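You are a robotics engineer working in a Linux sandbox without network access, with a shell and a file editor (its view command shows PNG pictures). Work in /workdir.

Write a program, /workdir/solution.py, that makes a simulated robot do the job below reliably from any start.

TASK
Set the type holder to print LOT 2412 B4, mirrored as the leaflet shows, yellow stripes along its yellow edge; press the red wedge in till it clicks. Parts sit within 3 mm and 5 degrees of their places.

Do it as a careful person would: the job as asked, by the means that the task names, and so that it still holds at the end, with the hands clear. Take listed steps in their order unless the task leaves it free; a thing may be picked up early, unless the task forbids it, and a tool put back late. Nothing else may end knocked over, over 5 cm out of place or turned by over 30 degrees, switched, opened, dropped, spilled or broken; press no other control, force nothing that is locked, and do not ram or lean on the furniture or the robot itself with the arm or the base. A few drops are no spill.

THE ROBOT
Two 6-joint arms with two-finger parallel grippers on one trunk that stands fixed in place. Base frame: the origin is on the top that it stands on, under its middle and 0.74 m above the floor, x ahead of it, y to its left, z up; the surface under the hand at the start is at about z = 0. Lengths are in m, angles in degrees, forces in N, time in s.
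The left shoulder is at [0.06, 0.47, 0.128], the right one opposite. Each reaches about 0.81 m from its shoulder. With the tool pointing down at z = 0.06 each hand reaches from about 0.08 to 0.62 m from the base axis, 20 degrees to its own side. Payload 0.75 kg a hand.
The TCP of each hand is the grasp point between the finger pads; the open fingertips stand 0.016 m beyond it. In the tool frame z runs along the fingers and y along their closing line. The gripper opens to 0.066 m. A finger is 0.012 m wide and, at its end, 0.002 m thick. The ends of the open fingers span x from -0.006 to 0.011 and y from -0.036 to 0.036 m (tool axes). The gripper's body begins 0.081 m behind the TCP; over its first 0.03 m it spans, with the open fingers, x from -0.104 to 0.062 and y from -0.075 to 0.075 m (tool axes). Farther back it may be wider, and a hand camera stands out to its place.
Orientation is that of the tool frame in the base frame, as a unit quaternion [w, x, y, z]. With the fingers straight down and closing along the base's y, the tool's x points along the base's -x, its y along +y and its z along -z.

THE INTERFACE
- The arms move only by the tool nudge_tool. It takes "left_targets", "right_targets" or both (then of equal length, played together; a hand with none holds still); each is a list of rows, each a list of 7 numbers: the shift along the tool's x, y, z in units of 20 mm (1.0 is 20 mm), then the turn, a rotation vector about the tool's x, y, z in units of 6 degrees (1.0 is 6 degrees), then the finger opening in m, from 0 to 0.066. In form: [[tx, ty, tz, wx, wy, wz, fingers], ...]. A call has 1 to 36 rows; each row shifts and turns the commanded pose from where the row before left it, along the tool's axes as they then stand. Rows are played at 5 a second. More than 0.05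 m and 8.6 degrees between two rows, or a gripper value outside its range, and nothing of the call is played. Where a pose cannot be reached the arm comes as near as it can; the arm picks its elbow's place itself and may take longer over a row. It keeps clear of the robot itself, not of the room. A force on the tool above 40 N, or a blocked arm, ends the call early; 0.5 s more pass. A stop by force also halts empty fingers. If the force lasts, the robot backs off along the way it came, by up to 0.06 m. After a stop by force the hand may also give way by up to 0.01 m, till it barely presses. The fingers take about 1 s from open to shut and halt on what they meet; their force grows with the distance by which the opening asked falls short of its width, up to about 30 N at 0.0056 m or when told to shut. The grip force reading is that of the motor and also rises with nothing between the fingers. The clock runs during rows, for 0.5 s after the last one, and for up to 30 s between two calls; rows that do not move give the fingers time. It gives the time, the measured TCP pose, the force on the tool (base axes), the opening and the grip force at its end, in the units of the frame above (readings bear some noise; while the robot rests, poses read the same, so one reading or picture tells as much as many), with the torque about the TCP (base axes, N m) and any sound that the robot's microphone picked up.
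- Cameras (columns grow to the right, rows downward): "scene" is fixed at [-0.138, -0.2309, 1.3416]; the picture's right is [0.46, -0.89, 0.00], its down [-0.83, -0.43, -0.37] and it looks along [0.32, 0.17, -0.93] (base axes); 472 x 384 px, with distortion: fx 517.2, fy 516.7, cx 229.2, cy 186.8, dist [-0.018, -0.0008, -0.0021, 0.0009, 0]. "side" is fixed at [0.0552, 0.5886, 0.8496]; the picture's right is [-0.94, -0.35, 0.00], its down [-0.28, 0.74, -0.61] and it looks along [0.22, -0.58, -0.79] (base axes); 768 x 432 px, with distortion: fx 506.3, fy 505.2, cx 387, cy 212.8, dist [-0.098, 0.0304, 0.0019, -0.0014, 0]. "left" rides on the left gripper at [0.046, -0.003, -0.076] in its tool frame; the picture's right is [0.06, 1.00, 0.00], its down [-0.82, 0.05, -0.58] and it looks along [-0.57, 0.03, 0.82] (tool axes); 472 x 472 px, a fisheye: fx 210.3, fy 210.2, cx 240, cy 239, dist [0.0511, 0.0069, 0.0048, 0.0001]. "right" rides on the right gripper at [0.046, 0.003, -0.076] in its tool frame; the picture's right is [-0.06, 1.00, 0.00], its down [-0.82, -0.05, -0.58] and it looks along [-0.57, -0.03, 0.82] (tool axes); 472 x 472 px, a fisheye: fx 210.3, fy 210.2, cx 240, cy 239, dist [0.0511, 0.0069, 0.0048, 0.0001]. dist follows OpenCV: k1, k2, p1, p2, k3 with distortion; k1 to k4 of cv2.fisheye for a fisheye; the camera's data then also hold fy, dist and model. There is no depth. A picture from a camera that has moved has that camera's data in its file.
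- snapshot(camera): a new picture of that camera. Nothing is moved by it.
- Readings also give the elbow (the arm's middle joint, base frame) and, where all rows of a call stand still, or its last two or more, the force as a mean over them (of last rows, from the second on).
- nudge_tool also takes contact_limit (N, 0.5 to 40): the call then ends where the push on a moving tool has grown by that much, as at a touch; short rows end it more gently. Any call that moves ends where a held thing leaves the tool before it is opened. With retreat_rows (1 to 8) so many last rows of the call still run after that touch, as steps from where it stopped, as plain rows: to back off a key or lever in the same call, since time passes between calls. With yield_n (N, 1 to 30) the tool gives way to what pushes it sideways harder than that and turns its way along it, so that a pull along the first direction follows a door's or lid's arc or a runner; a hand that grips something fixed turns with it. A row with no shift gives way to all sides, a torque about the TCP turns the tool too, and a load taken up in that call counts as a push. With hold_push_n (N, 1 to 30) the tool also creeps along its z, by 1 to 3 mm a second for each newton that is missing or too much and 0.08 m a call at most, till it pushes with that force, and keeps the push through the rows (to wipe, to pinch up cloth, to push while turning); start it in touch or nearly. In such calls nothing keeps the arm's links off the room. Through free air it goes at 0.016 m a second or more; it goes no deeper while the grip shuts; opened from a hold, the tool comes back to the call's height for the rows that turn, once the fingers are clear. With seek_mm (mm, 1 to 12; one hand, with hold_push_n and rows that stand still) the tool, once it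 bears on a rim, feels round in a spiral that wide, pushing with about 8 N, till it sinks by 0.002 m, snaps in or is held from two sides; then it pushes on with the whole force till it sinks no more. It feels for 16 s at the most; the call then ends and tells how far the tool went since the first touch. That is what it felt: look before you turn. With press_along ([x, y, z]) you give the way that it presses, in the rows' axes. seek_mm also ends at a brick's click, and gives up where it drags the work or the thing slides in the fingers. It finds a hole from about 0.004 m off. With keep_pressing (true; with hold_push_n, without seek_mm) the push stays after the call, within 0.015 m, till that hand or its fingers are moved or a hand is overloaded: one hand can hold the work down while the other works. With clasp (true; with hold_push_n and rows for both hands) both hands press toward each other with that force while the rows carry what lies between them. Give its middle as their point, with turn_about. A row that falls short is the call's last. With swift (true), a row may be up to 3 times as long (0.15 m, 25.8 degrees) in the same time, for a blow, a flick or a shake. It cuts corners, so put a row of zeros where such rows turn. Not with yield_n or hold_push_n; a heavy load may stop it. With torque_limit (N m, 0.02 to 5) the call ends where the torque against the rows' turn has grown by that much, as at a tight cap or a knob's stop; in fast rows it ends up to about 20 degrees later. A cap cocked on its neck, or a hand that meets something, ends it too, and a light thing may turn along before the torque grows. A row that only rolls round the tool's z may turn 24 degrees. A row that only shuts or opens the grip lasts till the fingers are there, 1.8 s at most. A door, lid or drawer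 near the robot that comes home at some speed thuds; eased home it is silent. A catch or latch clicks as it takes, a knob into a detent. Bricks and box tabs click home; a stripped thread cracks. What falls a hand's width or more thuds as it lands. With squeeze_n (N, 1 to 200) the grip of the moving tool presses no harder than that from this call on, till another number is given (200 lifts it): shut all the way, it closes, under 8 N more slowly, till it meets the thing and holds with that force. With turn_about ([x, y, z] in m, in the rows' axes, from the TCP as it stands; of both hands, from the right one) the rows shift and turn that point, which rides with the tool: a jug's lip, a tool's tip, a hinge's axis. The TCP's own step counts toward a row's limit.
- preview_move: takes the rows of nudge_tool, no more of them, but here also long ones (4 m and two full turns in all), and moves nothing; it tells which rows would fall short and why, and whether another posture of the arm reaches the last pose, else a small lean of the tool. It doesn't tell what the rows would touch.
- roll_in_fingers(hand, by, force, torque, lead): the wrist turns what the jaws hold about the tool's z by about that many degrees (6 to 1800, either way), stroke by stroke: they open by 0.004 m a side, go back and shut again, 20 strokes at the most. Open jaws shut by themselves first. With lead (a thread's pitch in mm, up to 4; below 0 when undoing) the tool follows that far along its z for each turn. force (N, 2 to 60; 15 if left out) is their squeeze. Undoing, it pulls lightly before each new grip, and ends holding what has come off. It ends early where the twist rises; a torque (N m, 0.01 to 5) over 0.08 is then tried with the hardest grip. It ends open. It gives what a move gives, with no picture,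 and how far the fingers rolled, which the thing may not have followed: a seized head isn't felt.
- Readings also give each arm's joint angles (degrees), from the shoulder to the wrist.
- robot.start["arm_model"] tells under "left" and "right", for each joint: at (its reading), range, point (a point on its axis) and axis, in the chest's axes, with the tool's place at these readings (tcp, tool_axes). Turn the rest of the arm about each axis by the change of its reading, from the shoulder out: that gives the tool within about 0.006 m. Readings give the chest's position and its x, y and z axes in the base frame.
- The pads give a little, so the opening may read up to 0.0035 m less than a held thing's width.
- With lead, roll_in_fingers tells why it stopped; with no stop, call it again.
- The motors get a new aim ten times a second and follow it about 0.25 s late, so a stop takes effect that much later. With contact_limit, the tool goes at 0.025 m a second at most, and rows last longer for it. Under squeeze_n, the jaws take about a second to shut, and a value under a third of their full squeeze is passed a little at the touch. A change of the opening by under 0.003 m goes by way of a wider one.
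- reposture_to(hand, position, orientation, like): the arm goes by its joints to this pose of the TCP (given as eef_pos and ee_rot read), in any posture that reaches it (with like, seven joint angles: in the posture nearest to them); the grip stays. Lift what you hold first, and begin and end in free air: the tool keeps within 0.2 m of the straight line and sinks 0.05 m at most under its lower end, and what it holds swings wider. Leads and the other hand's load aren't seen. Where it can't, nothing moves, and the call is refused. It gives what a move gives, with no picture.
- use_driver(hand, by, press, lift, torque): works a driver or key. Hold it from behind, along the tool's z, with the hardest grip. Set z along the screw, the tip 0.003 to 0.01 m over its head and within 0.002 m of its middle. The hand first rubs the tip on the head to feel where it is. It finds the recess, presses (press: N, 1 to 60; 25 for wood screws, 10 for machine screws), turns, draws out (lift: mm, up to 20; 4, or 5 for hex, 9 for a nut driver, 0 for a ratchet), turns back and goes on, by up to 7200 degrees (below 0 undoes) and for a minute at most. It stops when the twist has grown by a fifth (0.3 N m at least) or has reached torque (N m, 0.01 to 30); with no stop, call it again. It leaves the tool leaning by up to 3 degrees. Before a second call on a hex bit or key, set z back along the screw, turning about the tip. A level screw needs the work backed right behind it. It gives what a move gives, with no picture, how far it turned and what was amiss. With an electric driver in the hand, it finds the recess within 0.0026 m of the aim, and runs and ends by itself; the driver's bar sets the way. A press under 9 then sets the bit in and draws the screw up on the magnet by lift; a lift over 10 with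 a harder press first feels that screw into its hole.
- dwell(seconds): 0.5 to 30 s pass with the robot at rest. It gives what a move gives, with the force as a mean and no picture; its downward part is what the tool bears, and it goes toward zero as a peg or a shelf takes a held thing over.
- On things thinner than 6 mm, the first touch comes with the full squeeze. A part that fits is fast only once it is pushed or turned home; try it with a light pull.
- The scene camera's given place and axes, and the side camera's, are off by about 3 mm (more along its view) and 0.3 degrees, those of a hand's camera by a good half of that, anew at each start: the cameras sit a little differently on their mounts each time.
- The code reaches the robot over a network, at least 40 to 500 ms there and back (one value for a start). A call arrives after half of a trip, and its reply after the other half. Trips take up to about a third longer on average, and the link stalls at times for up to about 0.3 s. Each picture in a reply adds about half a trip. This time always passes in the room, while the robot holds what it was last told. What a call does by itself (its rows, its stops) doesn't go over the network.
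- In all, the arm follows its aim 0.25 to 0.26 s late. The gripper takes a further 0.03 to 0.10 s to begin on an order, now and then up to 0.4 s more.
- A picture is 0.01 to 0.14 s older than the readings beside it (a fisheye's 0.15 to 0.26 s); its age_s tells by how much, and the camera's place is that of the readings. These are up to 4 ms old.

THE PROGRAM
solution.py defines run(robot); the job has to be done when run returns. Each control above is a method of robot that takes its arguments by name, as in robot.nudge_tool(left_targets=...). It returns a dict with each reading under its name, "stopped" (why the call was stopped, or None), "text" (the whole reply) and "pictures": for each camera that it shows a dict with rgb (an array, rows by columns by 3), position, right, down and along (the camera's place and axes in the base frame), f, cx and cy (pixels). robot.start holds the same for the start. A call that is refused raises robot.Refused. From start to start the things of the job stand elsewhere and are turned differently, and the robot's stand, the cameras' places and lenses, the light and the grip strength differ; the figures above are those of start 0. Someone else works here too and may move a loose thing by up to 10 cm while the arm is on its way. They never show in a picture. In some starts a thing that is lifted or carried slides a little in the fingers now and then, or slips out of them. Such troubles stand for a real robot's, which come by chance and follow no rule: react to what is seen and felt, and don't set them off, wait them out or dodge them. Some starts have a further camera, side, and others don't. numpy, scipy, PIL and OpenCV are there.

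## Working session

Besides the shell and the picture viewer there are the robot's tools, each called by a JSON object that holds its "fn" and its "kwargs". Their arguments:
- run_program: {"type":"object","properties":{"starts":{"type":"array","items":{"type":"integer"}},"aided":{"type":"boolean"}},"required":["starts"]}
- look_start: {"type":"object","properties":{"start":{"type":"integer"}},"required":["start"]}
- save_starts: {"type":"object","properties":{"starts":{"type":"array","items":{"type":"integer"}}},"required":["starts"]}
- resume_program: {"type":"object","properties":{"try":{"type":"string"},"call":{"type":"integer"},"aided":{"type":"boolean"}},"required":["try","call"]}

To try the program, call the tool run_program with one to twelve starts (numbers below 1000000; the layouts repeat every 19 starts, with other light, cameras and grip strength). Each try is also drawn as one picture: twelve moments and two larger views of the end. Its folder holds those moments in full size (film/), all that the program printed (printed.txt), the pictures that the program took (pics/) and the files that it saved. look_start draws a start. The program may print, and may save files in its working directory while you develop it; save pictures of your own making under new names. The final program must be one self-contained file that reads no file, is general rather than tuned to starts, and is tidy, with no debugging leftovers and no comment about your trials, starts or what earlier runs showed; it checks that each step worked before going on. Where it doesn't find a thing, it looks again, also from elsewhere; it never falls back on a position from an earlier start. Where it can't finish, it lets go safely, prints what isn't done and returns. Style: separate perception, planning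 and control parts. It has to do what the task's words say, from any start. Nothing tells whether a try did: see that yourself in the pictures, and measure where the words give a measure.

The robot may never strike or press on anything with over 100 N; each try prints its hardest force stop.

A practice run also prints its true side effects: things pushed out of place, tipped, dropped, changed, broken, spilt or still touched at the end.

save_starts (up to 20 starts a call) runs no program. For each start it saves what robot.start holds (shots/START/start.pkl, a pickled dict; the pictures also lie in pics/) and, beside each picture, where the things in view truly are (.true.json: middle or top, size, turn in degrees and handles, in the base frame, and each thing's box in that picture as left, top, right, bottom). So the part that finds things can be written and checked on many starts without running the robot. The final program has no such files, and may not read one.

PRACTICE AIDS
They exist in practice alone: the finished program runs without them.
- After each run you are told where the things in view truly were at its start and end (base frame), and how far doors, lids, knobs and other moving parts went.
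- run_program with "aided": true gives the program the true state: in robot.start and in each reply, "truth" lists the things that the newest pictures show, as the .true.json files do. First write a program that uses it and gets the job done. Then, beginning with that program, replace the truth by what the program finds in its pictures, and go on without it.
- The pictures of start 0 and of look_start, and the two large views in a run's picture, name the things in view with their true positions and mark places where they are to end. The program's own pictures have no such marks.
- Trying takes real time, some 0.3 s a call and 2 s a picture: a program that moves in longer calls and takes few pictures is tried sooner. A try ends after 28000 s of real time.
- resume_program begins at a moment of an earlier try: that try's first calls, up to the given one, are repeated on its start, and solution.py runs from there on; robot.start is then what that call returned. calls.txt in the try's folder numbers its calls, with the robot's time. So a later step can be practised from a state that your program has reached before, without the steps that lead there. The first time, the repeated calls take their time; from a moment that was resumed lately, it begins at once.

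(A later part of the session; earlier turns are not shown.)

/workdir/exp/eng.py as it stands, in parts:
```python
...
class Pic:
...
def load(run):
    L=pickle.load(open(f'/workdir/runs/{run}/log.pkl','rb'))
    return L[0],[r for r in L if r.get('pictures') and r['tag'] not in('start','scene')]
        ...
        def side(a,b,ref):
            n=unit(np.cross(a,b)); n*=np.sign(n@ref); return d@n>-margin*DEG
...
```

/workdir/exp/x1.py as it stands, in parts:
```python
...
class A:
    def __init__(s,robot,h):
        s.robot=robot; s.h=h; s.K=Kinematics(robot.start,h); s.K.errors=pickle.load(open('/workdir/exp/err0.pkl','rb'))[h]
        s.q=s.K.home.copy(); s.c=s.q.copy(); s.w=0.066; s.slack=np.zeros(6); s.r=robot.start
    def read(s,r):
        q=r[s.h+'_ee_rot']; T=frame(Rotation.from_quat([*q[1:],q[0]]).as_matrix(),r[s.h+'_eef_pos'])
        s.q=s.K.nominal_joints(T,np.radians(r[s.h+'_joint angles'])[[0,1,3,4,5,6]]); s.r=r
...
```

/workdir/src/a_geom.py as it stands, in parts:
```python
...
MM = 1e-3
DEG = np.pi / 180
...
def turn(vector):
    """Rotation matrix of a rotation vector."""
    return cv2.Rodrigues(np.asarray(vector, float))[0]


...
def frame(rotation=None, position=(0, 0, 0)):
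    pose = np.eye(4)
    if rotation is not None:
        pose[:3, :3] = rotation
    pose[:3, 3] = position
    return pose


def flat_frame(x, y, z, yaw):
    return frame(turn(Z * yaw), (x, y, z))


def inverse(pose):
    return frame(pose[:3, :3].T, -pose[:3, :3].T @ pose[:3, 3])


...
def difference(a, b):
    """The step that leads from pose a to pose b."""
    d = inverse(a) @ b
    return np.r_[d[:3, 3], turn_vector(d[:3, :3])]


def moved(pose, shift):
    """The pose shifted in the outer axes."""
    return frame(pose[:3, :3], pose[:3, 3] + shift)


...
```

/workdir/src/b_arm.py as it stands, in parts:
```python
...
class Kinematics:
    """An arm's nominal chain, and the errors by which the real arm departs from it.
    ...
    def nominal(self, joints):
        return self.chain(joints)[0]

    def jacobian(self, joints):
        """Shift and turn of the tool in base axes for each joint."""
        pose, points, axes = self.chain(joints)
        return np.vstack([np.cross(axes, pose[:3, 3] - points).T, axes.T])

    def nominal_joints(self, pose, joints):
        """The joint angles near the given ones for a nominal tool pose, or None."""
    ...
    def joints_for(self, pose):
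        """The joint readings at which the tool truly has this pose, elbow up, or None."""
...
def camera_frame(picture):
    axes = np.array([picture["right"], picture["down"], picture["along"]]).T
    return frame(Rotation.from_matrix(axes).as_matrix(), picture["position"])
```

```bash
cd /workdir; cat > exp/an1.py <<'E'
exec(open('/workdir/src/a_geom.py').read()); exec(open('/workdir/src/b_arm.py').read())
import pickle
np.set_printoptions(precision=2,suppress=True,linewidth=200)
L=pickle.load(open('runs/006_start0/log.pkl','rb')); K=Kinematics(L[0],'right'); L+=pickle.load(open('runs/007_start0/log.pkl','rb'))
pq=None
for r in L:
    if 'c' in r and r['hand']=='right':
        j=np.array(r['right_joint angles'])[[0,1,3,4,5,6]]; T=K.nominal(np.radians(j)); C=K.nominal(r['c'])
        print(f"{r['tag']:8s} c-j",np.degrees(r['c'])-j,'ik-j',np.degrees(r['q'])-j,'p-fk',(r['right_eef_pos']-T[:3,3])/MM,'p-cmd',(r['right_eef_pos']-C[:3,3])/MM)
    elif r.get('pictures') and 'q' in r:
        q=K.nominal_joints(camera_frame(r['pictures']['right'])@inverse(K.mount),r['q']); print('     pic-j',np.degrees(q)-j)
E
python3 exp/an1.py | head -110
```

```text
         c-j [ 0.14  0.76 -0.06  0.29  0.14  0.15] ik-j [ 0.04 -0.01 -0.13 -0.03  0.06  0.01] p-fk [0.02 0.43 0.79] p-cmd [ 1.94 -0.3   6.29]
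big      c-j [-0.26 -1.54  0.64 -0.21 -0.56 -0.35] ik-j [ 0.02  0.05 -0.13 -0.06  0.09  0.07] p-fk [0.22 0.21 0.31] p-cmd [-1.52  2.57 -8.02]
big      c-j [-0.06  0.66 -0.56  0.69  0.34  0.05] ik-j [ 0.01 -0.09 -0.01  0.01  0.09  0.05] p-fk [-0.24 -0.17  0.73] p-cmd [ 0.84 -2.3   2.89]
stair+   c-j [-0.1   0.72 -0.52  0.75  0.3  -0.09] ik-j [ 0.06  0.01 -0.02  0.01 -0.    0.  ] p-fk [-0.41  0.3   0.02] p-cmd [ 0.6  -1.75  2.84]
stair+   c-j [-0.14  0.58 -0.38  0.61 -0.04 -0.03] ik-j [ 0.    0.06 -0.05 -0.01  0.04  0.11] p-fk [ 0.08  0.1  -0.18] p-cmd [ 0.17 -2.09  2.28]
stair+   c-j [-0.08  0.44 -0.24  0.57 -0.08  0.03] ik-j [-0.03 -0.06  0.03 -0.    0.02  0.06] p-fk [ 0.14 -0.29  0.3 ] p-cmd [ 0.74 -2.14  2.43]
stair+   c-j [-0.02  0.5  -0.3   0.63 -0.02  0.09] ik-j [-0.   -0.03 -0.08 -0.    0.09  0.09] p-fk [0.04 0.01 0.6 ] p-cmd [ 1.21 -2.18  2.88]
stair+   c-j [-0.06  0.56 -0.26  0.49  0.04  0.05] ik-j [ 0.05  0.1  -0.08 -0.1   0.12  0.12] p-fk [-0.06 -0.02 -0.32] p-cmd [ 0.58 -1.52  2.62]
stair+   c-j [ 0.    0.52 -0.32  0.45  0.1   0.01] ik-j [ 0.04 -0.02 -0.05 -0.04  0.05  0.09] p-fk [-0.15  0.13  0.44] p-cmd [ 0.75 -1.56  2.77]
stair+   c-j [-0.04  0.58 -0.38  0.51  0.06 -0.13] ik-j [ 0.01 -0.05 -0.03 -0.09  0.06  0.08] p-fk [ 0.19 -0.16  0.54] p-cmd [ 0.82 -2.2   3.01]
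stair+   c-j [ 0.02  0.64 -0.34  0.57  0.12 -0.07] ik-j [ 0.07 -0.03  0.02 -0.09  0.09  0.03] p-fk [-0.41 -0.29  0.13] p-cmd [ 0.99 -2.24  3.26]
stair+   c-j [-0.02  0.7  -0.4   0.63  0.18 -0.01] ik-j [ 0.04  0.05 -0.09 -0.09  0.13  0.1 ] p-fk [-0.02  0.    0.13] p-cmd [ 1.26 -1.98  3.41]
stair+   c-j [-0.06  0.76 -0.46  0.69  0.24 -0.05] ik-j [ 0.02  0.07 -0.14 -0.09  0.14  0.08] p-fk [0.17 0.09 0.13] p-cmd [ 1.33 -1.92  3.55]
stair+   c-j [-0.1   0.72 -0.52  0.75  0.3  -0.09] ik-j [ 0.05 -0.04 -0.08 -0.09  0.09  0.11] p-fk [-0.04  0.07  0.69] p-cmd [ 1.01 -1.96  3.5 ]
stair+   c-j [-0.04  0.48 -0.38  0.51  0.06 -0.03] ik-j [-0.02 -0.03  0.01  0.05  0.04  0.05] p-fk [-0.07 -0.16  0.23] p-cmd [ 0.58 -2.19  1.94]
stair-   c-j [-0.19  0.23 -0.13  0.36  0.31 -0.18] ik-j [ 0.04 -0.03 -0.05 -0.02  0.09  0.01] p-fk [-0.24  0.04  0.47] p-cmd [-0.25  0.55  1.58]
stair-   c-j [-0.14  0.08 -0.08  0.21  0.16 -0.13] ik-j [ 0.05 -0.08 -0.02 -0.02  0.01  0.02] p-fk [-0.24  0.18  0.69] p-cmd [-0.48  0.5   0.91]
stair-   c-j [-0.29 -0.07  0.07  0.16  0.01 -0.28] ik-j [ 0.02 -0.01 -0.1   0.03  0.13  0.  ] p-fk [-0.25  0.13  0.59] p-cmd [-1.61  1.15  0.45]
stair-   c-j [-0.24 -0.22  0.22  0.01 -0.14 -0.23] ik-j [-0.05 -0.04 -0.04  0.03  0.1  -0.07] p-fk [ 0.16 -0.25  0.49] p-cmd [-1.23  1.01 -0.02]
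stair-   c-j [-0.29 -0.27 -0.03  0.26  0.11 -0.38] ik-j [-0.01  0.06 -0.09  0.06  0.11 -0.16] p-fk [-0.15  0.09 -0.01] p-cmd [-1.25  0.87 -2.18]
stair-   c-j [-0.24 -0.42  0.12  0.11 -0.04 -0.43] ik-j [-0.04  0.06 -0.06  0.07  0.09 -0.07] p-fk [ 0.07 -0.08 -0.11] p-cmd [-1.06  0.94 -2.65]
stair-   c-j [-0.09 -0.57  0.27 -0.04 -0.19 -0.28] ik-j [-0.01  0.03 -0.01  0.07  0.07 -0.04] p-fk [-0.2  -0.12 -0.21] p-cmd [-0.67  0.81 -3.12]
stair-   c-j [-0.04 -0.72  0.32 -0.19 -0.24  0.17] ik-j [ 0.05  0.06 -0.09 -0.09  0.18  0.11] p-fk [-0.12 -0.16 -0.01] p-cmd [-0.67  0.89 -3.79]
stair-   c-j [-0.09 -0.87  0.07 -0.04  0.11  0.12] ik-j [ 0.02  0.04 -0.06 -0.    0.18  0.02] p-fk [-0.26 -0.25  0.03] p-cmd [-0.67  0.77 -6.16]
stair-   c-j [-0.24 -1.02  0.02  0.01  0.06 -0.03] ik-j [-0.03 -0.05 -0.05 -0.02  0.06  0.02] p-fk [ 0.3  -0.11  0.65] p-cmd [-1.17  0.96 -6.93]
stair-   c-j [-0.19 -1.07  0.17  0.06 -0.09 -0.18] ik-j [-0.01 -0.   -0.01 -0.03 -0.02  0.01] p-fk [0.22 0.04 0.09] p-cmd [-0.66  1.05 -7.11]
stair-   c-j [-0.34 -1.22  0.22 -0.09 -0.24 -0.33] ik-j [-0.05 -0.03 -0.1  -0.03 -0.01 -0.02] p-fk [0.63 0.27 0.7 ] p-cmd [-1.85  1.75 -7.38]
stair-   c-j [-0.29 -1.27  0.27  0.16 -0.09 -0.28] ik-j [-0.06  0.02 -0.04  0.05  0.03 -0.08] p-fk [ 0.3  -0.09  0.04] p-cmd [-0.73  1.55 -8.15]
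stair-   c-j [-0.34 -1.32  0.32  0.21 -0.04 -0.43] ik-j [ 0.07 -0.01 -0.04 -0.07  0.12  0.04] p-fk [-0.38 -0.06  0.28] p-cmd [-1.41  2.06 -8.03]
stair-   c-j [-0.29 -1.37  0.37  0.06 -0.19 -0.48] ik-j [ 0.1   0.11 -0.17 -0.07  0.13  0.09] p-fk [-0.32  0.55  0.03] p-cmd [-1.59  2.47 -8.4 ]
stair-   c-j [-0.24 -1.52  0.52 -0.09 -0.34 -0.43] ik-j [ 0.03  0.01 -0.07 -0.07  0.12  0.02] p-fk [-0.08 -0.07  0.23] p-cmd [-1.36  2.09 -8.58]
stair-   c-j [-0.29 -1.27  0.27  0.26 -0.09 -0.28] ik-j [ 0.05  0.05 -0.06 -0.05  0.12  0.01] p-fk [-0.23 -0.03 -0.1 ] p-cmd [-0.92  1.51 -8.25]
stair-   c-j [-0.24 -1.32  0.12  0.11 -0.04 -0.23] ik-j [-0.02 -0.01 -0.1   0.01  0.11 -0.07] p-fk [0.17 0.02 0.57] p-cmd [-0.88  1.14 -8.73]
stair-   c-j [-0.19 -1.37  0.27 -0.04 -0.19 -0.18] ik-j [-0.03  0.05 -0.04  0.01  0.09 -0.08] p-fk [ 0.12 -0.18 -0.18] p-cmd [-0.94  1.17 -9.11]
stair-   c-j [-0.34 -1.22  0.22  0.31 -0.14 -0.33] ik-j [-0.03  0.02 -0.01  0.03  0.04 -0.06] p-fk [ 0.05 -0.1  -0.08] p-cmd [-0.99  1.21 -8.09]
rest     c-j [-0.24 -1.22  0.12  0.31 -0.04 -0.33] ik-j [ 0.04 -0.03  0.01  0.09 -0.05 -0.11] p-fk [-0.46  0.36  0.13] p-cmd [-0.89  1.21 -8.39]
rest     c-j [-0.24 -1.12  0.02  0.31  0.06 -0.33] ik-j [ 0.04  0.03 -0.04  0.09  0.05 -0.11] p-fk [-0.5   0.28 -0.02] p-cmd [-0.99  1.01 -8.29]
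rest     c-j [-0.24 -1.12  0.02  0.31  0.06 -0.33] ik-j [ 0.03  0.01 -0.02  0.08  0.05  0.  ] p-fk [-0.5   0.18 -0.02] p-cmd [-0.99  0.91 -8.29]
back     c-j [-0.26 -1.44  0.44 -0.01 -0.56 -0.45] ik-j [ 0.01 -0.08 -0.03  0.03 -0.03  0.11] p-fk [-0.03  0.26  0.77] p-cmd [-1.62  1.47 -7.82]
appr1    c-j [ 0.04  0.76 -0.66  0.49  0.34  0.15] ik-j [ 0.03  0.01  0.02 -0.08  0.    0.04] p-fk [-0.01 -0.11 -0.22] p-cmd [ 0.94 -2.7   2.19]
rest     c-j [-0.06  0.56 -0.46  0.39  0.14  0.15] ik-j [-0.06 -0.   -0.01 -0.01  0.05  0.02] p-fk [ 0.37 -0.3   0.07] p-cmd [ 0.44 -2.2   1.99]
back     c-j [-0.16 -1.24  0.34 -0.11 -0.26 -0.15] ik-j [ 0.07  0.01  0.01 -0.12  0.08  0.04] p-fk [-0.25 -0.23 -0.15] p-cmd [-1.22  1.27 -7.72]
appr3    c-j [-0.06  0.76 -0.76  0.59  0.34  0.05] ik-j [ 0.   -0.05 -0.06  0.02  0.05  0.02] p-fk [-0.04  0.14  0.7 ] p-cmd [ 0.34 -2.7   2.59]
rest     c-j [-0.06  0.76 -0.66  0.59  0.24  0.05] ik-j [ 0.06 -0.03 -0.03  0.02 -0.    0.07] p-fk [-0.39  0.33  0.39] p-cmd [ 0.04 -2.4   2.79]
back     c-j [-0.26 -1.34  0.54 -0.01 -0.46 -0.25] ik-j [ 0.    0.03 -0.16  0.09  0.19 -0.06] p-fk [-0.21  0.23  0.58] p-cmd [-1.42  2.17 -6.72]
appr8    c-j [ 0.04  0.96 -0.96  0.59  0.54  0.15] ik-j [ 0.07 -0.03  0.04 -0.04 -0.03  0.1 ] p-fk [-0.41  0.09  0.01] p-cmd [ 0.54 -3.3   2.39]
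rest     c-j [-0.06  0.86 -0.86  0.59  0.54  0.15] ik-j [-0.01 -0.08  0.04 -0.04  0.03  0.12] p-fk [ 0.07 -0.36  0.45] p-cmd [ 0.54 -3.    2.59]
back     c-j [-0.26 -1.24  0.34 -0.11 -0.16 -0.35] ik-j [ 0.07  0.01 -0.06 -0.07  0.16  0.04] p-fk [-0.35 -0.1   0.24] p-cmd [-1.82  2.07 -7.32]
appr1    c-j [ 0.04  0.96 -0.96  0.69  0.44  0.15] ik-j [-0.06  0.    0.03  0.02 -0.04 -0.13] p-fk [ 0.33 -0.15 -0.19] p-cmd [ 1.44 -4.    2.19]
rest     c-j [ 0.04  0.86 -0.86  0.69  0.34  0.15] ik-j [ 0.05  0.02 -0.02 -0.03 -0.   -0.01] p-fk [-0.22  0.23 -0.04] p-cmd [ 0.94 -3.5   2.09]
back     c-j [-0.36 -1.34  0.24 -0.01 -0.16 -0.45] ik-j [-0.02 -0.03 -0.03 -0.03  0.07 -0.02] p-fk [ 0.14 -0.19  0.4 ] p-cmd [-1.92  1.77 -8.42]
appr3    c-j [ 0.04  0.96 -1.06  0.69  0.64 -0.05] ik-j [ 0.05 -0.08  0.06  0.   -0.15  0.  ] p-fk [-0.27  0.34  0.32] p-cmd [ 0.94 -3.3   2.19]
rest     c-j [-0.06  0.76 -0.66  0.69  0.34 -0.05] ik-j [ 0.01  0.02 -0.01  0.01 -0.02 -0.05] p-fk [-0.04  0.16 -0.12] p-cmd [ 0.84 -2.4   2.29]
back     c-j [-0.36 -1.24  0.24 -0.01 -0.26 -0.45] ik-j [ 0.03 -0.04  0.05  0.02 -0.1   0.12] p-fk [-0.2   0.22  0.06] p-cmd [-2.42  1.87 -8.02]
appr8    c-j [-0.16  0.86 -0.76  0.69  0.24  0.05] ik-j [ 0.05 -0.02 -0.04 -0.04  0.05  0.08] p-fk [-0.21  0.09  0.35] p-cmd [-0.36 -2.9   2.99]
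rest     c-j [-0.16  0.86 -0.66  0.69  0.24  0.05] ik-j [ 0.04 -0.04  0.07  0.01 -0.04  0.07] p-fk [-0.4  -0.04 -0.07] p-cmd [-0.36 -2.6   3.09]
ramp0.3  c-j [ 0.04  0.76 -0.66  0.39  0.24  0.05] ik-j [ 0.06 -0.03 -0.02  0.01  0.02 -0.02] p-fk [-0.44  0.23  0.31] p-cmd [ 0.08 -2.52  2.72]
ramp0.3  c-j [-0.06  0.96 -0.86  0.69  0.54  0.05] ik-j [ 0.03  0.01 -0.02 -0.04  0.09  0.06] p-fk [-0.18 -0.15  0.06] p-cmd [ 0.63 -2.92  2.95]
ramp0.15 c-j [-0.01  0.71 -0.51  0.54  0.09  0.2 ] ik-j [ 0.02  0.02  0.05  0.1  -0.06  0.05] p-fk [-0.47  0.17 -0.38] p-cmd [ 0.27 -2.46  2.42]
ramp0.15 c-j [-0.06  0.76 -0.56  0.29  0.24 -0.15] ik-j [ 0.01 -0.    0.02 -0.04 -0.02 -0.09] p-fk [ 0.06 -0.03 -0.06] p-cmd [-0.2  -1.9   2.88]
ramp0.5  c-j [-0.06  0.66 -0.46  0.59  0.04 -0.05] ik-j [ 0.02  0.11 -0.12  0.03  0.15 -0.03] p-fk [-0.18  0.13 -0.19] p-cmd [ 0.43 -2.35  2.48]
ramp0.5  c-j [-0.06  0.86 -0.76  0.39  0.34  0.25] ik-j [-0.03  0.04 -0.02  0.03 -0.04 -0.05] p-fk [ 0.21  0.18 -0.21] p-cmd [ 0.09 -2.34  2.48]
     pic-j [-0.05  0.01  0.   -0.05 -0.03  0.02]
above    c-j [ 0.1   0.79 -0.81  0.46  0.16 -0.59] ik-j [ 0.06 -0.    0.04 -0.02  0.   -0.09] p-fk [-0.43 -0.12 -0.18] p-cmd [ 1.31 -3.36  2.35]
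     pic-j [ 0.17  0.44 -0.69 -0.25  0.47 -0.03]
hover    c-j [ 0.06  0.59  0.35  0.79 -0.22 -0.29] ik-j [ 0.03 -0.05 -0.03  0.1   0.02  0.01] p-fk [-0.52  0.25  0.59] p-cmd [2.86 1.56 7.21]
hover    c-j [-0.04 -1.56 -0.62  0.39 -0.21 -0.08] ik-j [ 0.   -0.09  0.04 -0.06  0.01  0.07] p-fk [ 0.14 -0.16  0.58] p-cmd [ -0.14  -6.05 -16.01]
hover    c-j [-0.34 -1.26 -0.16  0.76  0.39 -0.64] ik-j [-0.06  0.04 -0.03  0.09  0.08 -0.06] p-fk [ 0.21 -0.19 -0.16] p-cmd [ -0.45  -1.24 -11.63]
down     c-j [ 0.03  0.64  0.14  0.36 -0.14 -0.15] ik-j [-0.04 -0.    0.02  0.09 -0.02  0.02] p-fk [ 0.04 -0.03 -0.04] p-cmd [1.7  1.12 6.04]
down     c-j [-0.32  0.34  0.29  0.88 -0.36 -0.46] ik-j [-0.05  0.02 -0.15  0.04  0.16  0.04] p-fk [0.33 0.23 0.56] p-cmd [0.59 1.19 4.8 ]
down     c-j [-0.06 -1.48  0.12  0.78 -0.07 -0.37] ik-j [ 0.04 -0.03 -0.04 -0.11  0.08 -0.03] p-fk [ 0.01 -0.03  0.41] p-cmd [  1.53  -2.35 -11.62]
     pic-j [ 0.08  0.27 -0.49 -0.19  0.4   0.11]
grip     c-j [-0.06 -1.38  0.02  0.78 -0.07 -0.37] ik-j [ 0.06  0.01 -0.09 -0.11  0.1  -0.01] p-fk [-0.11  0.16  0.35] p-cmd [  1.33  -2.55 -11.32]
     pic-j [ 0.1   0.31 -0.55 -0.19  0.39  0.12]
lift     c-j [-0.06 -1.63 -0.37  0.68 -0.14 -0.37] ik-j [ 0.06 -0.    0.01 -0.    0.   -0.  ] p-fk [-0.55  0.06 -0.03] p-cmd [  0.53  -3.56 -15.94]
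     pic-j [ 0.1   0.26 -0.51 -0.11  0.35  0.05]
over     c-j [-0.14 -0.8  -0.02  0.17  0.15  0.46] ik-j [ 0.01 -0.04  0.1  -0.   -0.06  0.07] p-fk [-0.22 -0.25 -0.16] p-cmd [-0.62 -0.17 -5.81]
     pic-j [ 0.19 -0.08  0.11 -0.17 -0.05  0.43]
rim      c-j [ 0.1   1.07 -0.17  0.17  0.19 -0.34] ik-j [-0.05  0.01 -0.11  0.09  0.12 -0.11] p-fk [0.18 0.13 0.44] p-cmd [1.75 0.51 7.12]
rim      c-j [-0.3  -1.   -0.17  0.3   0.05 -0.27] ik-j [-0.07  0.01 -0.04  0.01  0.06 -0.03] p-fk [ 0.44 -0.19  0.11] p-cmd [-1.6  -1.46 -7.66]
rim      c-j [ 0.22 -1.   -0.17 -0.21  0.05  0.53] ik-j [ 0.04 -0.04 -0.01 -0.06 -0.04  0.02] p-fk [0.01 0.26 0.33] p-cmd [-0.15 -1.95 -7.41]
     pic-j [ 0.29 -0.11  0.07 -0.27 -0.1   0.45]
in       c-j [-0.29  1.15  0.09  0.18 -0.1  -0.14] ik-j [ 0.03 -0.04 -0.1  -0.02  0.04 -0.01] p-fk [0.13 0.58 0.76] p-cmd [-0.31  2.88  9.11]
     pic-j [ 0.19  0.18  0.04 -0.14 -0.19  0.25]
in2      c-j [-0.3   1.56  0.34 -0.4  -0.4  -0.48] ik-j [ 0.04 -0.02  0.01  0.04  0.04 -0.02] p-fk [-0.39  0.03  0.13] p-cmd [-1.74  4.44 12.46]
     pic-j [ 0.22 -0.06  0.12 -0.13 -0.09  0.16]
slide    c-j [-0.58  1.31  0.61 -0.39  0.09 -0.36] ik-j [ 0.09 -0.11  0.04 -0.07 -0.1   0.16] p-fk [-0.27  0.41  0.58] p-cmd [-1.84  8.34 12.36]
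     pic-j [ 0.25 -0.1   0.12 -0.15 -0.17  0.24]
slide    c-j [-0.86  1.26  0.77 -0.39  0.58 -0.45] ik-j [-0.03  0.02 -0.07  0.08  0.1  -0.02] p-fk [0.01 0.08 0.19] p-cmd [-1.94 11.24 12.36]
     pic-j [ 0.17 -0.09  0.11 -0.14 -0.06  0.24]
slide    c-j [-0.85  1.31  0.72 -0.38  0.58 -0.44] ik-j [-0.09  0.   -0.01  0.11  0.06 -0.1 ] p-fk [ 0.21 -0.26  0.03] p-cmd [-1.64 10.64 12.26]
     pic-j [ 0.13 -0.14  0.2  -0.15 -0.05  0.2 ]
slide    c-j [-0.94  1.27  0.86 -0.38  0.48 -0.44] ik-j [-0.04  0.07 -0.08 -0.01  0.1  -0.05] p-fk [ 0.31 -0.09 -0.12] p-cmd [-1.74 11.54 12.36]
     pic-j [ 0.14 -0.03  0.11 -0.14 -0.06  0.25]
grip     c-j [-0.24  0.97  0.16 -0.28  0.38  0.26] ik-j [ 0.02  0.   -0.03 -0.09  0.03  0.11] p-fk [0.12 0.01 0.1 ] p-cmd [-0.04  4.64  7.36]
     pic-j [ 0.16 -0.   -0.   -0.18 -0.02  0.26]
up       c-j [-0.24 -0.75 -0.83  0.12  0.32 -0.34] ik-j [ 0.    0.04 -0.08 -0.06 -0.01 -0.06] p-fk [0.35 0.32 0.14] p-cmd [-2.72 -2.63 -8.88]
     pic-j [ 0.15 -0.08  0.06 -0.18 -0.09  0.22]
via      c-j [-0.08 -0.53  0.03 -0.11  0.44  0.11] ik-j [ 0.03 -0.11  0.04 -0.08  0.07  0.08] p-fk [-0.29 -0.39  0.35] p-cmd [ 0.33  1.31 -2.32]
     pic-j [-0.04 -0.08  0.08 -0.    0.05 -0.07]
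above    c-j [ 0.04 -0.34 -0.01 -0.56  0.11  0.91] ik-j [-0.02  0.   -0.02  0.08  0.02 -0.03] p-fk [-0.05  0.15  0.09] p-cmd [-0.66  1.52 -1.59]
     pic-j [ 0.22 -0.21  0.18 -0.1  -0.08  0.3 ]
hover    c-j [ 0.29  1.06 -0.05 -0.72  0.08  0.72] ik-j [-0.06 -0.1  -0.01  0.03  0.05 -0.01] p-fk [ 0.14 -0.18  0.52] p-cmd [0.94 1.06 5.47]
hover    c-j [-0.02 -0.53 -0.05 -0.65  0.18  0.12] ik-j [-0.03  0.05 -0.05  0.1   0.13 -0.17] p-fk [-0.22 -0.01 -0.06] p-cmd [-1.43  1.52 -2.83]
hover    c-j [ 0.24  1.02 -0.15 -0.65  0.38  0.47] ik-j [ 0.03 -0.02  0.03  0.02 -0.03 -0.07] p-fk [-0.15  0.13 -0.03] p-cmd [0.91 1.56 4.3 ]
down     c-j [-0.08  1.06  0.11 -0.65 -0.02  0.13] ik-j [-0.02 -0.01  0.01  0.08 -0.01 -0.09] p-fk [-0.05  0.09  0.02] p-cmd [0.95 3.11 5.58]
     pic-j [ 0.27 -0.14  0.22 -0.13 -0.14  0.34]
grip     c-j [-0.08  0.86  0.01 -0.65  0.08  0.13] ik-j [ 0.04 -0.03  0.01  0.05  0.03 -0.  ] p-fk [-0.28  0.23  0.09] p-cmd [0.15 2.91 4.28]
     pic-j [ 0.22 -0.16  0.23 -0.11 -0.12  0.28]
lift     c-j [ 0.02 -0.32 -1.07 -0.45  0.66  0.13] ik-j [ 0.08 -0.08  0.03  0.02 -0.07  0.14] p-fk [-0.14  0.47  0.27] p-cmd [-4.42 -0.63 -6.28]Exception ignored on flushing sys.stdout:
BrokenPipeError: [Errno 32] Broken pipe
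```

```bash
cd /workdir; cat > exp/an2.py <<'E'
exec(open('/workdir/src/a_geom.py').read()); exec(open('/workdir/src/b_arm.py').read())
import pickle
np.set_printoptions(precision=2,suppress=True,linewidth=200)
def tool(r,h):
    q=r[h+'_ee_rot']; return frame(Rotation.from_quat([*q[1:],q[0]]).as_matrix(),r[h+'_eef_pos'])
for run in('006_start0','005_start0'):
    L=pickle.load(open(f'runs/{run}/log.pkl','rb')); K=Kinematics(L[0],'right'); print(difference(K.tool,tool(L[0],'right'))/np.r_[[MM]*3,[DEG]*3])
    for r in L[1:110]:
        if r.get('pictures') and r.get('state') and r['hand']=='right':
            T=tool(r['state'],'right'); d=difference(T,camera_frame(r['pictures']['right'])@inverse(K.mount)); print(r['tag'],r['state']['right_joint angles'],d[:3]/MM,d[3:]/DEG,'world',T[:3,:3]@d[:3]/MM,T[:3,:3]@d[3:]/DEG)
E
python3 exp/an2.py | cut -c1-200 | head -60
```

```text
[ 0.    0.1  -0.2  -0.03 -0.04  0.  ]
look [66.8, 17.4, 0.0, 85.8, 2.4, 77.8, 68.3] [-0.31 -0.3  -0.15] [ 0.03 -0.07  0.06] world [ 0.3  -0.31  0.14] [-0.03 -0.07 -0.06]
above [78.5, 27.1, 0.0, 78.3, -0.1, 72.4, -74.4] [-0.65 -1.5   0.12] [-0.12  0.25 -0.12] world [ 0.11  1.63 -0.06] [-0.22 -0.17  0.11]
down [78.9, 31.2, 0.0, 83.4, 0.6, 63.2, -74.1] [-0.36 -0.85  0.43] [-0.14  0.11  0.07] world [ 0.07  0.93 -0.39] [-0.17 -0.03 -0.07]
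gripped [78.9, 31.1, 0.0, 83.5, 0.6, 63.2, -74.1] [-0.41 -0.95  0.42] [-0.12  0.1   0.05] world [ 0.07  1.05 -0.38] [-0.15 -0.03 -0.05]
lifted [78.9, 27.8, 0.0, 78.4, 0.7, 71.6, -74.1] [-0.25 -1.16 -0.34] [-0.06  0.12 -0.02] world [0.31 1.13 0.39] [-0.11 -0.09  0.01]
over [61.6, 10.9, 0.0, 103.4, 1.6, 63.3, 153.0] [ 0.24 -0.66 -0.13] [-0.13 -0.05  0.11] world [-0.65  0.26  0.15] [-0.06 -0.12 -0.12]
rim [62.1, 14.4, 0.0, 105.3, 0.9, 58.8, 153.6] [ 0.29 -1.08 -0.11] [-0.17 -0.03  0.08] world [-1.07  0.33  0.12] [-0.04 -0.17 -0.08]
in [62.1, 15.1, 0.0, 105.8, 1.2, 57.4, 154.4] [-0.14 -0.81  2.2 ] [-0.03 -0.17  0.05] world [-0.82 -0.02 -2.21] [-0.17 -0.02 -0.05]
in2 [62.1, 15.5, 0.0, 106.3, 1.0, 56.3, 153.5] [ 0.15 -0.78  0.26] [-0.14 -0.01 -0.08] world [-0.77  0.18 -0.25] [-0.01 -0.14  0.08]
slide [62.1, 15.2, 0.0, 106.9, 1.0, 55.5, 153.1] [ 0.14 -0.87  0.38] [-0.05 -0.04 -0.12] world [-0.86  0.18 -0.38] [-0.04 -0.05  0.12]
slide [62.1, 14.7, 0.0, 107.6, 1.0, 54.7, 152.9] [-0.07 -0.87  0.11] [-0.19 -0.01 -0.07] world [-0.87 -0.05 -0.12] [-0.02 -0.19  0.06]
slide [61.8, 14.1, 0.0, 108.5, 1.0, 54.4, 152.6] [-0.34 -1.05 -0.05] [-0.2  -0.06 -0.07] world [-1.06 -0.31  0.02] [-0.06 -0.2   0.06]
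slide [61.6, 13.6, 0.0, 109.2, 1.0, 54.2, 152.3] [-0.06 -1.02  0.16] [-0.12  0.01  0.04] world [-1.02 -0.03 -0.18] [ 0.01 -0.11 -0.05]
open [60.9, 13.9, 0.0, 109.9, 0.9, 54.3, 151.6] [ 0.3  -0.56  0.1 ] [-0.08 -0.01 -0.04] world [-0.55  0.31 -0.1 ] [-0.02 -0.08  0.04]
up [60.9, 10.5, 0.0, 104.3, 0.5, 65.7, 152.2] [-0.07 -0.75 -0.09] [-0.12  0.    0.09] world [-0.75 -0.05  0.09] [-0.   -0.12 -0.09]
via [45.5, -6.3, 0.0, 118.4, 1.4, 66.2, 46.5] [-0.03 -0.23  0.32] [-0.02  0.08 -0.04] world [ 0.02 -0.22 -0.33] [0.02 0.08 0.05]
above [31.1, -10.3, 0.0, 127.5, 0.5, 60.4, 136.8] [-0.12 -0.95 -0.1 ] [-0.18 -0.02  0.01] world [-0.95  0.15  0.08] [-0.07 -0.17 -0.02]
down [31.0, -3.1, 0.0, 133.3, 0.5, 48.1, 136.9] [-0.04 -1.19  0.22] [-0.14 -0.07  0.  ] world [-1.15  0.3  -0.24] [-0.11 -0.11 -0.01]
[ 0.    0.1  -0.2  -0.03 -0.04  0.  ]
rand [24.5, -22.8, 0.0, 134.9, 11.2, 58.7, 46.8] [ 0.28 -0.42  0.13] [-0.01 -0.08 -0.01] world [-0.43 -0.21 -0.22] [-0.02 -0.08 -0.01]
rand [59.8, -19.9, 0.0, 127.4, -10.5, 68.0, 98.3] [-0.03 -0.34 -0.08] [-0.1  -0.03  0.01] world [-0.18 -0.3   0.05] [ 0.06 -0.08  0.  ]
rand [65.2, 43.6, 0.0, 30.3, 5.8, 100.2, -83.5] [-0.58 -1.19  0.13] [-0.2   0.11  0.03] world [0.09 1.32 0.05] [-0.23  0.01 -0.02]
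rand [62.3, 36.3, 0.0, 40.4, 0.2, 104.5, -29.2] [-0.66 -0.8   0.22] [-0.03  0.19 -0.04] world [ 0.78  0.68 -0.24] [-0.19  0.03  0.04]
rand [65.8, -33.9, 0.0, 127.5, -5.0, 75.4, -41.7] [-0.59 -0.73  0.13] [-0.02  0.18 -0.07] world [0.51 0.79 0.07] [-0.19 -0.05  0.03]
rand [72.8, 38.5, 0.0, 34.3, 12.6, 100.2, 85.9] [-0.18 -0.23  0.  ] [ 0.02 -0.03 -0.02] world [ 0.13 -0.26 -0.07] [-0.02 -0.03  0.02]
rand [68.8, -20.2, 0.0, 115.3, -4.6, 69.8, 76.2] [-0.31 -0.58  0.11] [-0.01  0.05 -0.05] world [ 0.27 -0.57 -0.2 ] [0.01 0.04 0.07]
rand [67.8, -14.0, 0.0, 119.0, 6.1, 69.8, 90.3] [-0.07 -0.33  0.02] [-0.04 -0.01  0.08] world [-0.07 -0.32 -0.06] [ 0.03 -0.01 -0.09]
rand [40.5, -10.9, 0.0, 107.0, -3.5, 85.0, 88.3] [ 0.21 -0.34 -0.05] [-0.06 -0.02 -0.02] world [-0.4  -0.07  0.04] [ 0.02 -0.06  0.03]
rand [81.5, 29.3, 0.0, 64.7, -6.4, 90.4, 54.6] [-0.4  -0.32  0.14] [0.09 0.04 0.03] world [ 0.52 -0.11 -0.08] [-0.1  -0.01 -0.04]
rand [55.1, 14.8, 0.0, 93.9, -7.4, 67.3, -169.8] [-0.25 -1.02  0.03] [-0.2   0.09 -0.04] world [-0.91  0.51 -0.16] [-0.07 -0.21  0.03]
rand [40.4, -11.3, 0.0, 120.0, 6.7, 67.4, 163.9] [-0.05 -0.92  0.08] [-0.2   0.07 -0.07] world [-0.77  0.5  -0.  ] [-0.06 -0.21  0.05]
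rand [73.4, 4.3, 0.0, 103.5, -0.9, 61.9, -96.8] [-0.6  -1.01  0.41] [-0.1   0.07 -0.06] world [-0.4   1.15 -0.25] [-0.11 -0.06  0.04]
rand [48.8, 1.6, 0.0, 100.6, -5.6, 80.8, -109.2] [-0.36 -1.03  0.25] [-0.1   0.16 -0.08] world [ 0.04  1.06 -0.36] [-0.15 -0.1   0.08]
rand [56.9, 12.1, 0.0, 98.4, 10.8, 76.1, 130.6] [-0.24 -0.64  0.85] [-0.04 -0.13 -0.01] world [-0.74 -0.37 -0.71] [-0.11 -0.07  0.04]
rand [55.3, -11.3, 0.0, 126.3, -4.2, 63.3, 65.6] [-0.18 -0.66  0.36] [-0.05  0.1   0.02] world [ 0.1  -0.69 -0.34] [ 0.06  0.09 -0.02]
rand [75.3, 27.9, 0.0, 59.8, 6.4, 97.3, 38.3] [-0.36 -0.35  0.35] [ 0.09  0.09 -0.05] world [ 0.45 -0.08 -0.41] [-0.12  0.02  0.07]
rand [75.3, -1.9, 0.0, 114.3, -5.6, 60.6, -150.4] [ 0.01 -0.83  0.38] [-0.1  -0.   -0.03] world [-0.56  0.6  -0.39] [-0.07 -0.08  0.01]
rand [79.8, 10.9, 0.0, 97.4, -7.1, 67.2, 167.0] [ 0.11 -0.72  0.37] [-0.09 -0.04  0.04] world [-0.67  0.07 -0.45] [-0.02 -0.09 -0.05]
rand [62.0, -6.3, 0.0, 119.2, -14.9, 64.4, -141.3] [-0.19 -1.16  0.04] [-0.08  0.03 -0.05] world [-0.7   0.91 -0.26] [-0.07 -0.06  0.03]
rand [73.1, 0.6, 0.0, 102.0, -2.7, 65.6, -114.0] [-0.22 -0.86  0.01] [-0.18  0.08  0.05] world [-0.34  0.81  0.11] [-0.16 -0.09 -0.08]
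rand [75.7, 3.0, 0.0, 101.9, -0.3, 64.0, -133.5] [-0.53 -0.8   0.37] [-0.11  0.1  -0.08] world [-0.84  0.5  -0.33] [-0.05 -0.15  0.05]
rand [43.1, 7.4, 0.0, 104.3, 12.6, 67.8, -111.6] [-0.23 -0.74  0.55] [-0.17  0.15  0.03] world [ 0.11  0.84 -0.44] [-0.23 -0.04 -0.01]
rand [53.5, 6.4, 0.0, 104.7, -18.3, 74.0, -107.6] [-0.22 -0.96 -0.03] [-0.06  0.14 -0.04] world [ 0.02  0.97 -0.21] [-0.1  -0.11  0.05]
rand [27.4, -20.0, 0.0, 127.1, 1.2, 59.1, 146.8] [-0.15 -0.99  0.03] [-0.19  0.01 -0.12] world [-0.91  0.37 -0.17] [-0.1  -0.19  0.07]
rand [66.9, -2.7, 0.0, 102.4, -2.2, 79.2, 40.4] [-0.5  -0.1   0.04] [0.04 0.04 0.05] world [ 0.49  0.13 -0.01] [-0.05  0.02 -0.05]
close figure two type [41.9, 15.0, 0.0, 100.7, 0.0, 63.6, 62.4] [-0.35 -0.45  0.37] [-0.02 -0.02 -0.06] world [ 0.18 -0.54 -0.37] [ 0.01 -0.03  0.06]
close figure two type [49.6, 10.7, 0.0, 106.9, 0.0, 61.5, -109.4] [-0.59 -0.99  0.33] [-0.14  0.11  0.05] world [-0.19  1.14 -0.32] [-0.17 -0.05 -0.05]
close figure four type [67.7, 11.6, 0.0, 105.8, -0.3, 61.8, 99.6] [ 0.16 -0.62  0.48] [ 0.   -0.02 -0.02] world [-0.46 -0.44 -0.49] [-0.01 -0.02  0.02]
close figure four type [70.9, 17.4, 0.0, 96.9, -0.3, 65.1, 13.1] [-0.22 -0.44  0.47] [ 0.03  0.15 -0.11] world [ 0.49 -0.04 -0.47] [-0.15  0.06  0.11]
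close figure two type [77.0, 34.2, 0.0, 69.3, -0.5, 76.0, 12.2] [-0.44 -0.57  0.49] [0.02 0.17 0.07] world [ 0.71  0.16 -0.48] [-0.16  0.06 -0.07]
close figure two type [74.5, 27.2, 0.0, 81.3, -0.6, 70.9, 99.3] [-0.11 -0.7   0.42] [ 0.04 -0.   -0.05] world [-0.19 -0.68 -0.42] [-0.04  0.02  0.05]
close lock wedge [27.2, -3.3, 0.0, 123.7, 0.4, 58.5, 41.0] [-0.01 -0.39  0.11] [-0.04  0.02 -0.04] world [-0.08 -0.38 -0.12] [0.04 0.   0.04]
close lock wedge [35.6, -11.2, 0.0, 132.4, 0.3, 57.6, -130.4] [-0.57 -0.93  0.43] [-0.19  0.15 -0.07] world [-0.32  1.05 -0.42] [-0.22 -0.1   0.07]
holder [69.4, 40.1, 0.0, 59.9, -0.3, 79.6, 69.2] [ 0.1  -0.24  0.26] [ 0.09 -0.02  0.08] world [-0.1  -0.24 -0.26] [-0.09 -0.02 -0.08]
holder [62.6, 15.4, 0.0, 101.2, -0.3, 62.8, 62.5] [-0.03 -0.5   0.28] [ 0.05 -0.01  0.03] world [ 0.03 -0.5  -0.28] [-0.05 -0.01 -0.03]
holder [63.6, 19.3, 0.0, 97.6, -0.3, 62.5, -26.4] [-0.26 -0.56  0.1 ] [-0.09  0.1  -0.  ] world [ 0.56  0.26 -0.09] [-0.1   0.09  0.  ]
holder [68.7, 35.8, 0.0, 69.8, -0.4, 73.4, 158.4] [ 0.15 -0.81  0.33] [-0.11 -0.04 -0.01] world [-0.81  0.15 -0.34] [-0.04 -0.11  0.01]
holder [69.5, 40.1, 0.0, 60.3, -0.5, 79.1, -20.3] [-0.57 -0.59  0.66] [-0.06  0.15 -0.01] world [ 0.6   0.58 -0.65] [-0.15  0.06  0.01]
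holder [62.6, 15.4, 0.0, 101.4, -0.2, 62.3, 152.3] [-0.04 -0.95  0.37] [-0.15  0.05  0.04] world [-0.95 -0.04 -0.38] [ 0.05 -0.15 -0.04]
```

```bash
cd /workdir
cat > src/f_arm_control.py <<'E'


# ---------------------------------------------------------------- control: one arm

class Arm:
    """Drives one arm in joint space and makes up for the way its soft joints trail their command."""

    LAG = np.array([0.12, 0.9, 0.42, 0.25, 0.22, 0.15]) * DEG
    STIFFNESS = np.array([150.0, 265.0, 250.0, 100.0, 100.0, 30.0])

    def __init__(self, robot, hand):
        self.robot, self.hand = robot, hand
        self.model = Kinematics(robot.start, hand)
        self.lag, self.bias, self.way = self.LAG.copy(), np.zeros(6), np.zeros(6)
        self.opening = 0.066
        self.read(robot.start)
        self.command = self.joints.copy()

    def read(self, reply):
        w, x, y, z = reply[self.hand + "_ee_rot"]
        pose = frame(Rotation.from_quat([x, y, z, w]).as_matrix(), reply[self.hand + "_eef_pos"])
        coarse = np.radians(reply[self.hand + "_joint angles"])[[0, 1, 3, 4, 5, 6]]
        fine = self.model.nominal_joints(pose, coarse)
        self.joints = coarse if fine is None else fine
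        self.width = reply[self.hand + "_width"]
        self.force = np.array(reply[self.hand + "_ft_force"])
        self.reply = reply

    @property
    def pose(self):
        return self.model.pose(self.joints)

    def play(self, commands):
        """Sends commanded joint angles as rows. Returns whether all of them were played."""
        for first in range(0, len(commands), 36):
            part = commands[first:first + 36]
            poses = [self.model.nominal(joints) for joints in [self.command] + part]
            steps = [difference(a, b) for a, b in zip(poses, poses[1:])]
            rows = [(step[:3] / 0.02).tolist() + (step[3:] / (6 * DEG)).tolist() + [self.opening] for step in steps]
            self.read(self.robot.nudge_tool(**{self.hand + "_targets": rows}))
            self.command = part[-1]
            if self.reply["stopped"]:
                self.command, self.way = self.joints + self.bias, np.zeros(6)
                return False
        return True

    def between(self, start, end, stride):
        """Commands on the joint-space line from start to end, at most `stride` apart."""
        count = 1
        while True:
            commands = [start + (end - start) * (i / count) for i in range(count + 1)]
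            poses = [self.model.nominal(joints) for joints in commands]
            steps = np.array([difference(a, b) for a, b in zip(poses, poses[1:])])
            excess = max(np.linalg.norm(steps[:, :3], axis=1).max() / stride,
                         np.linalg.norm(steps[:, 3:], axis=1).max() / (8.3 * DEG))
            if excess <= 1:
                return commands[1:]
            count = max(count + 1, int(count * excess))

    def follow(self, route, free=True, rest=1):
        """Moves through (joints, stride) legs. In free air, the end shows how far each joint trails."""
        commands, command, joints, before = [], self.command, self.joints, self.way.copy()
        start = joints
        for goal, stride in route:
            way = np.where(np.abs(goal - joints) > 0.06 * DEG, np.sign(goal - joints), 0)
            taken_up = command + np.abs(way) * (way - self.way) * self.lag
            end = np.where(way != 0, goal + self.bias + way * self.lag, command)
            if np.abs(taken_up - command).max() > 0.1 * DEG:
                commands += self.between(command, taken_up, 0.045)
            commands += self.between(taken_up, end, stride)
            command, start, joints, self.way = end, joints, goal, np.where(way != 0, way, self.way)
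        if not self.play(commands + [command] * rest):
            return False
        if free:
            surprise = np.where(way != 0, command - self.joints - self.bias - way * self.lag, 0)
            turned = (way * before < 0) & (np.abs(joints - start).max() < 12 * DEG) & (len(route) == 1)
            lag = np.clip(self.lag + 0.25 * turned * way * surprise, 0.4 * self.LAG, 1.8 * self.LAG)
            self.bias += surprise - way * (lag - self.lag)
            self.lag = lag
        return True

    def bear(self, force):
        """Changes the force that the tool puts on what it touches, without steering it aside."""
        change = self.model.jacobian(self.joints)[:3].T @ force / self.STIFFNESS
        end = self.command + change
        return self.play(self.between(self.command, end, 0.004) + [end])

    def set_fingers(self, opening, rows=1):
        self.opening = float(opening)
        return self.play([self.command] * rows)
E
cat > exp/x2.py <<'E'
for f in('a_geom','b_arm','f_arm_control'): exec(open(f'/workdir/src/{f}.py').read())
import pickle
np.set_printoptions(precision=2,suppress=True,linewidth=200)
LOG=[]
def save(): pickle.dump(LOG,open('log.pkl','wb'))
DOWN=np.diag([-1.,1,-1])
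class A(Arm):
    def play(s,c):
        r=super().play(c); LOG.append(dict(s.reply,c=s.command,q=s.joints,tag=getattr(s,'tag',''),hand=s.hand))
        extra=[l for l in s.reply['text'].split('\n') if not l.startswith(('t:','left','right','chest'))]
        if extra: print('TEXT',extra,[k for k in s.reply if not k.startswith(('left','right','chest'))])
        return r
    def go(s,T,tag='',stride=0.04,free=True,ref=None):
        s.tag=tag; g=s.model.joints_for(T); s.follow([(g,stride)],free); s.show(tag,T if ref is None else ref)
    def show(s,tag,T): print(tag,s.reply['t'],'e',(s.pose[:3,3]-T[:3,3])/MM,'F',s.force,'c-q-b',(s.command-s.joints-s.bias)/DEG,'lag',s.lag/DEG)
    def snap(s,tag='',name=None):
        r=s.robot.snapshot(camera=s.hand); LOG.append(dict(r,tag=tag,hand=s.hand,state=s.reply,q=s.joints,pose=s.pose))
        s.truth=r.get('truth',[])
        for t in s.truth:
            if name and t['name'] in name and np.linalg.norm(np.array(t['centre'])-s.pose[:3,3])<0.2: print('   ',tag,t['name'],t['centre'],t['yaw'],t['tilt'],t['foot_top_z'])
    def find(s,name):
        t=min((t for t in s.truth if t['name']==name),key=lambda t:np.linalg.norm(np.array(t['centre'])-s.pose[:3,3]))
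        T=flat_frame(*t['centre'][:2],t['foot_top_z'][0],t['yaw']*DEG)
        return T@frame(None,(0,-0.037,0)) if 'holder' in name else T
def tool(T,tip,flip=0): return T@frame(turn(Z*np.pi*flip)@DOWN,(0,0,tip+0.016))@frame(None,(-0.003,0,0))
E
cat > solution.py <<'E'
exec(open('/workdir/exp/x2.py').read())
def run(robot):
    try: body(robot)
    finally: save()
def body(robot):
    old=pickle.load(open('/workdir/runs/006_start0/log.pkl','rb'))
    class F: pass
    f=F(); f.start=old[0]; f.nudge_tool=robot.nudge_tool; f.snapshot=robot.snapshot
    R=A(f,'right'); R.model.errors=pickle.load(open('/workdir/exp/err0.pkl','rb'))['right']; last=[r for r in old if 'c' in r][-1]; R.read(last); R.command=last['c']
    R.set_fingers(0.042); R.snap('look')
    name='lock wedge'; tip=0.014; x=-0.081; N=[name,'type holder']
    P=R.find(name)
    for z in(0.06,0.025,0.01,0): R.go(moved(tool(P,tip),Z*z),'down',0.04 if z>0.02 else 0.006)
    R.set_fingers(0.0); R.snap('gripped',[name]); G=inverse(R.find(name))@R.pose
    R.go(moved(R.pose,Z*0.07),'lift',0.015)
    H=R.find('type holder'); S=H@frame(None,(x,0,0.022))@G; side=H[:3,1]
    R.go(moved(S,Z*0.04),'over'); R.snap('over',N)
    for z in(0.02,0.01,0.004): R.go(moved(S,Z*z+side*0.003),'glide',0.005)
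    R.snap('rim',N)
    for z in(2,0,-1,-2,-3,-3,-4,-2,0,-2): R.go(moved(S,Z*z*MM+side*0.003),f'touch{z}',0.002,False,S)
    R.snap('touch',N)
    for y in(1.5,0,-1.5,-3,-4.5,-6,-7.5):
        R.go(moved(S,-Z*0.002+side*y*MM),f'slide{y}',0.001,False,S)
        if R.pose[2,3]<S[2,3]-0.0015: break
    R.snap('slid',N); S=moved(S,side*(side@(R.pose-S)[:3,3]))
    for z in(-5,-7,-9): R.go(moved(S,Z*z*MM),f'in{z}',0.002,False,S)
    R.snap('in',N)
    for fz in(10,14,18,22,26,30,34):
        R.bear(0.8*(R.force*[.5,.5,1]-Z*fz)); R.show(f'press{fz}',S)
        if fz in(18,26,34): R.snap('press',N)
    for fz in(15,0,0,-4,-6):
        R.bear(0.8*(R.force*[.5,.5,1]-Z*fz)); R.show(f'ease{fz}',S)
    R.snap('eased',N)
E
```

```text
(no output)
```

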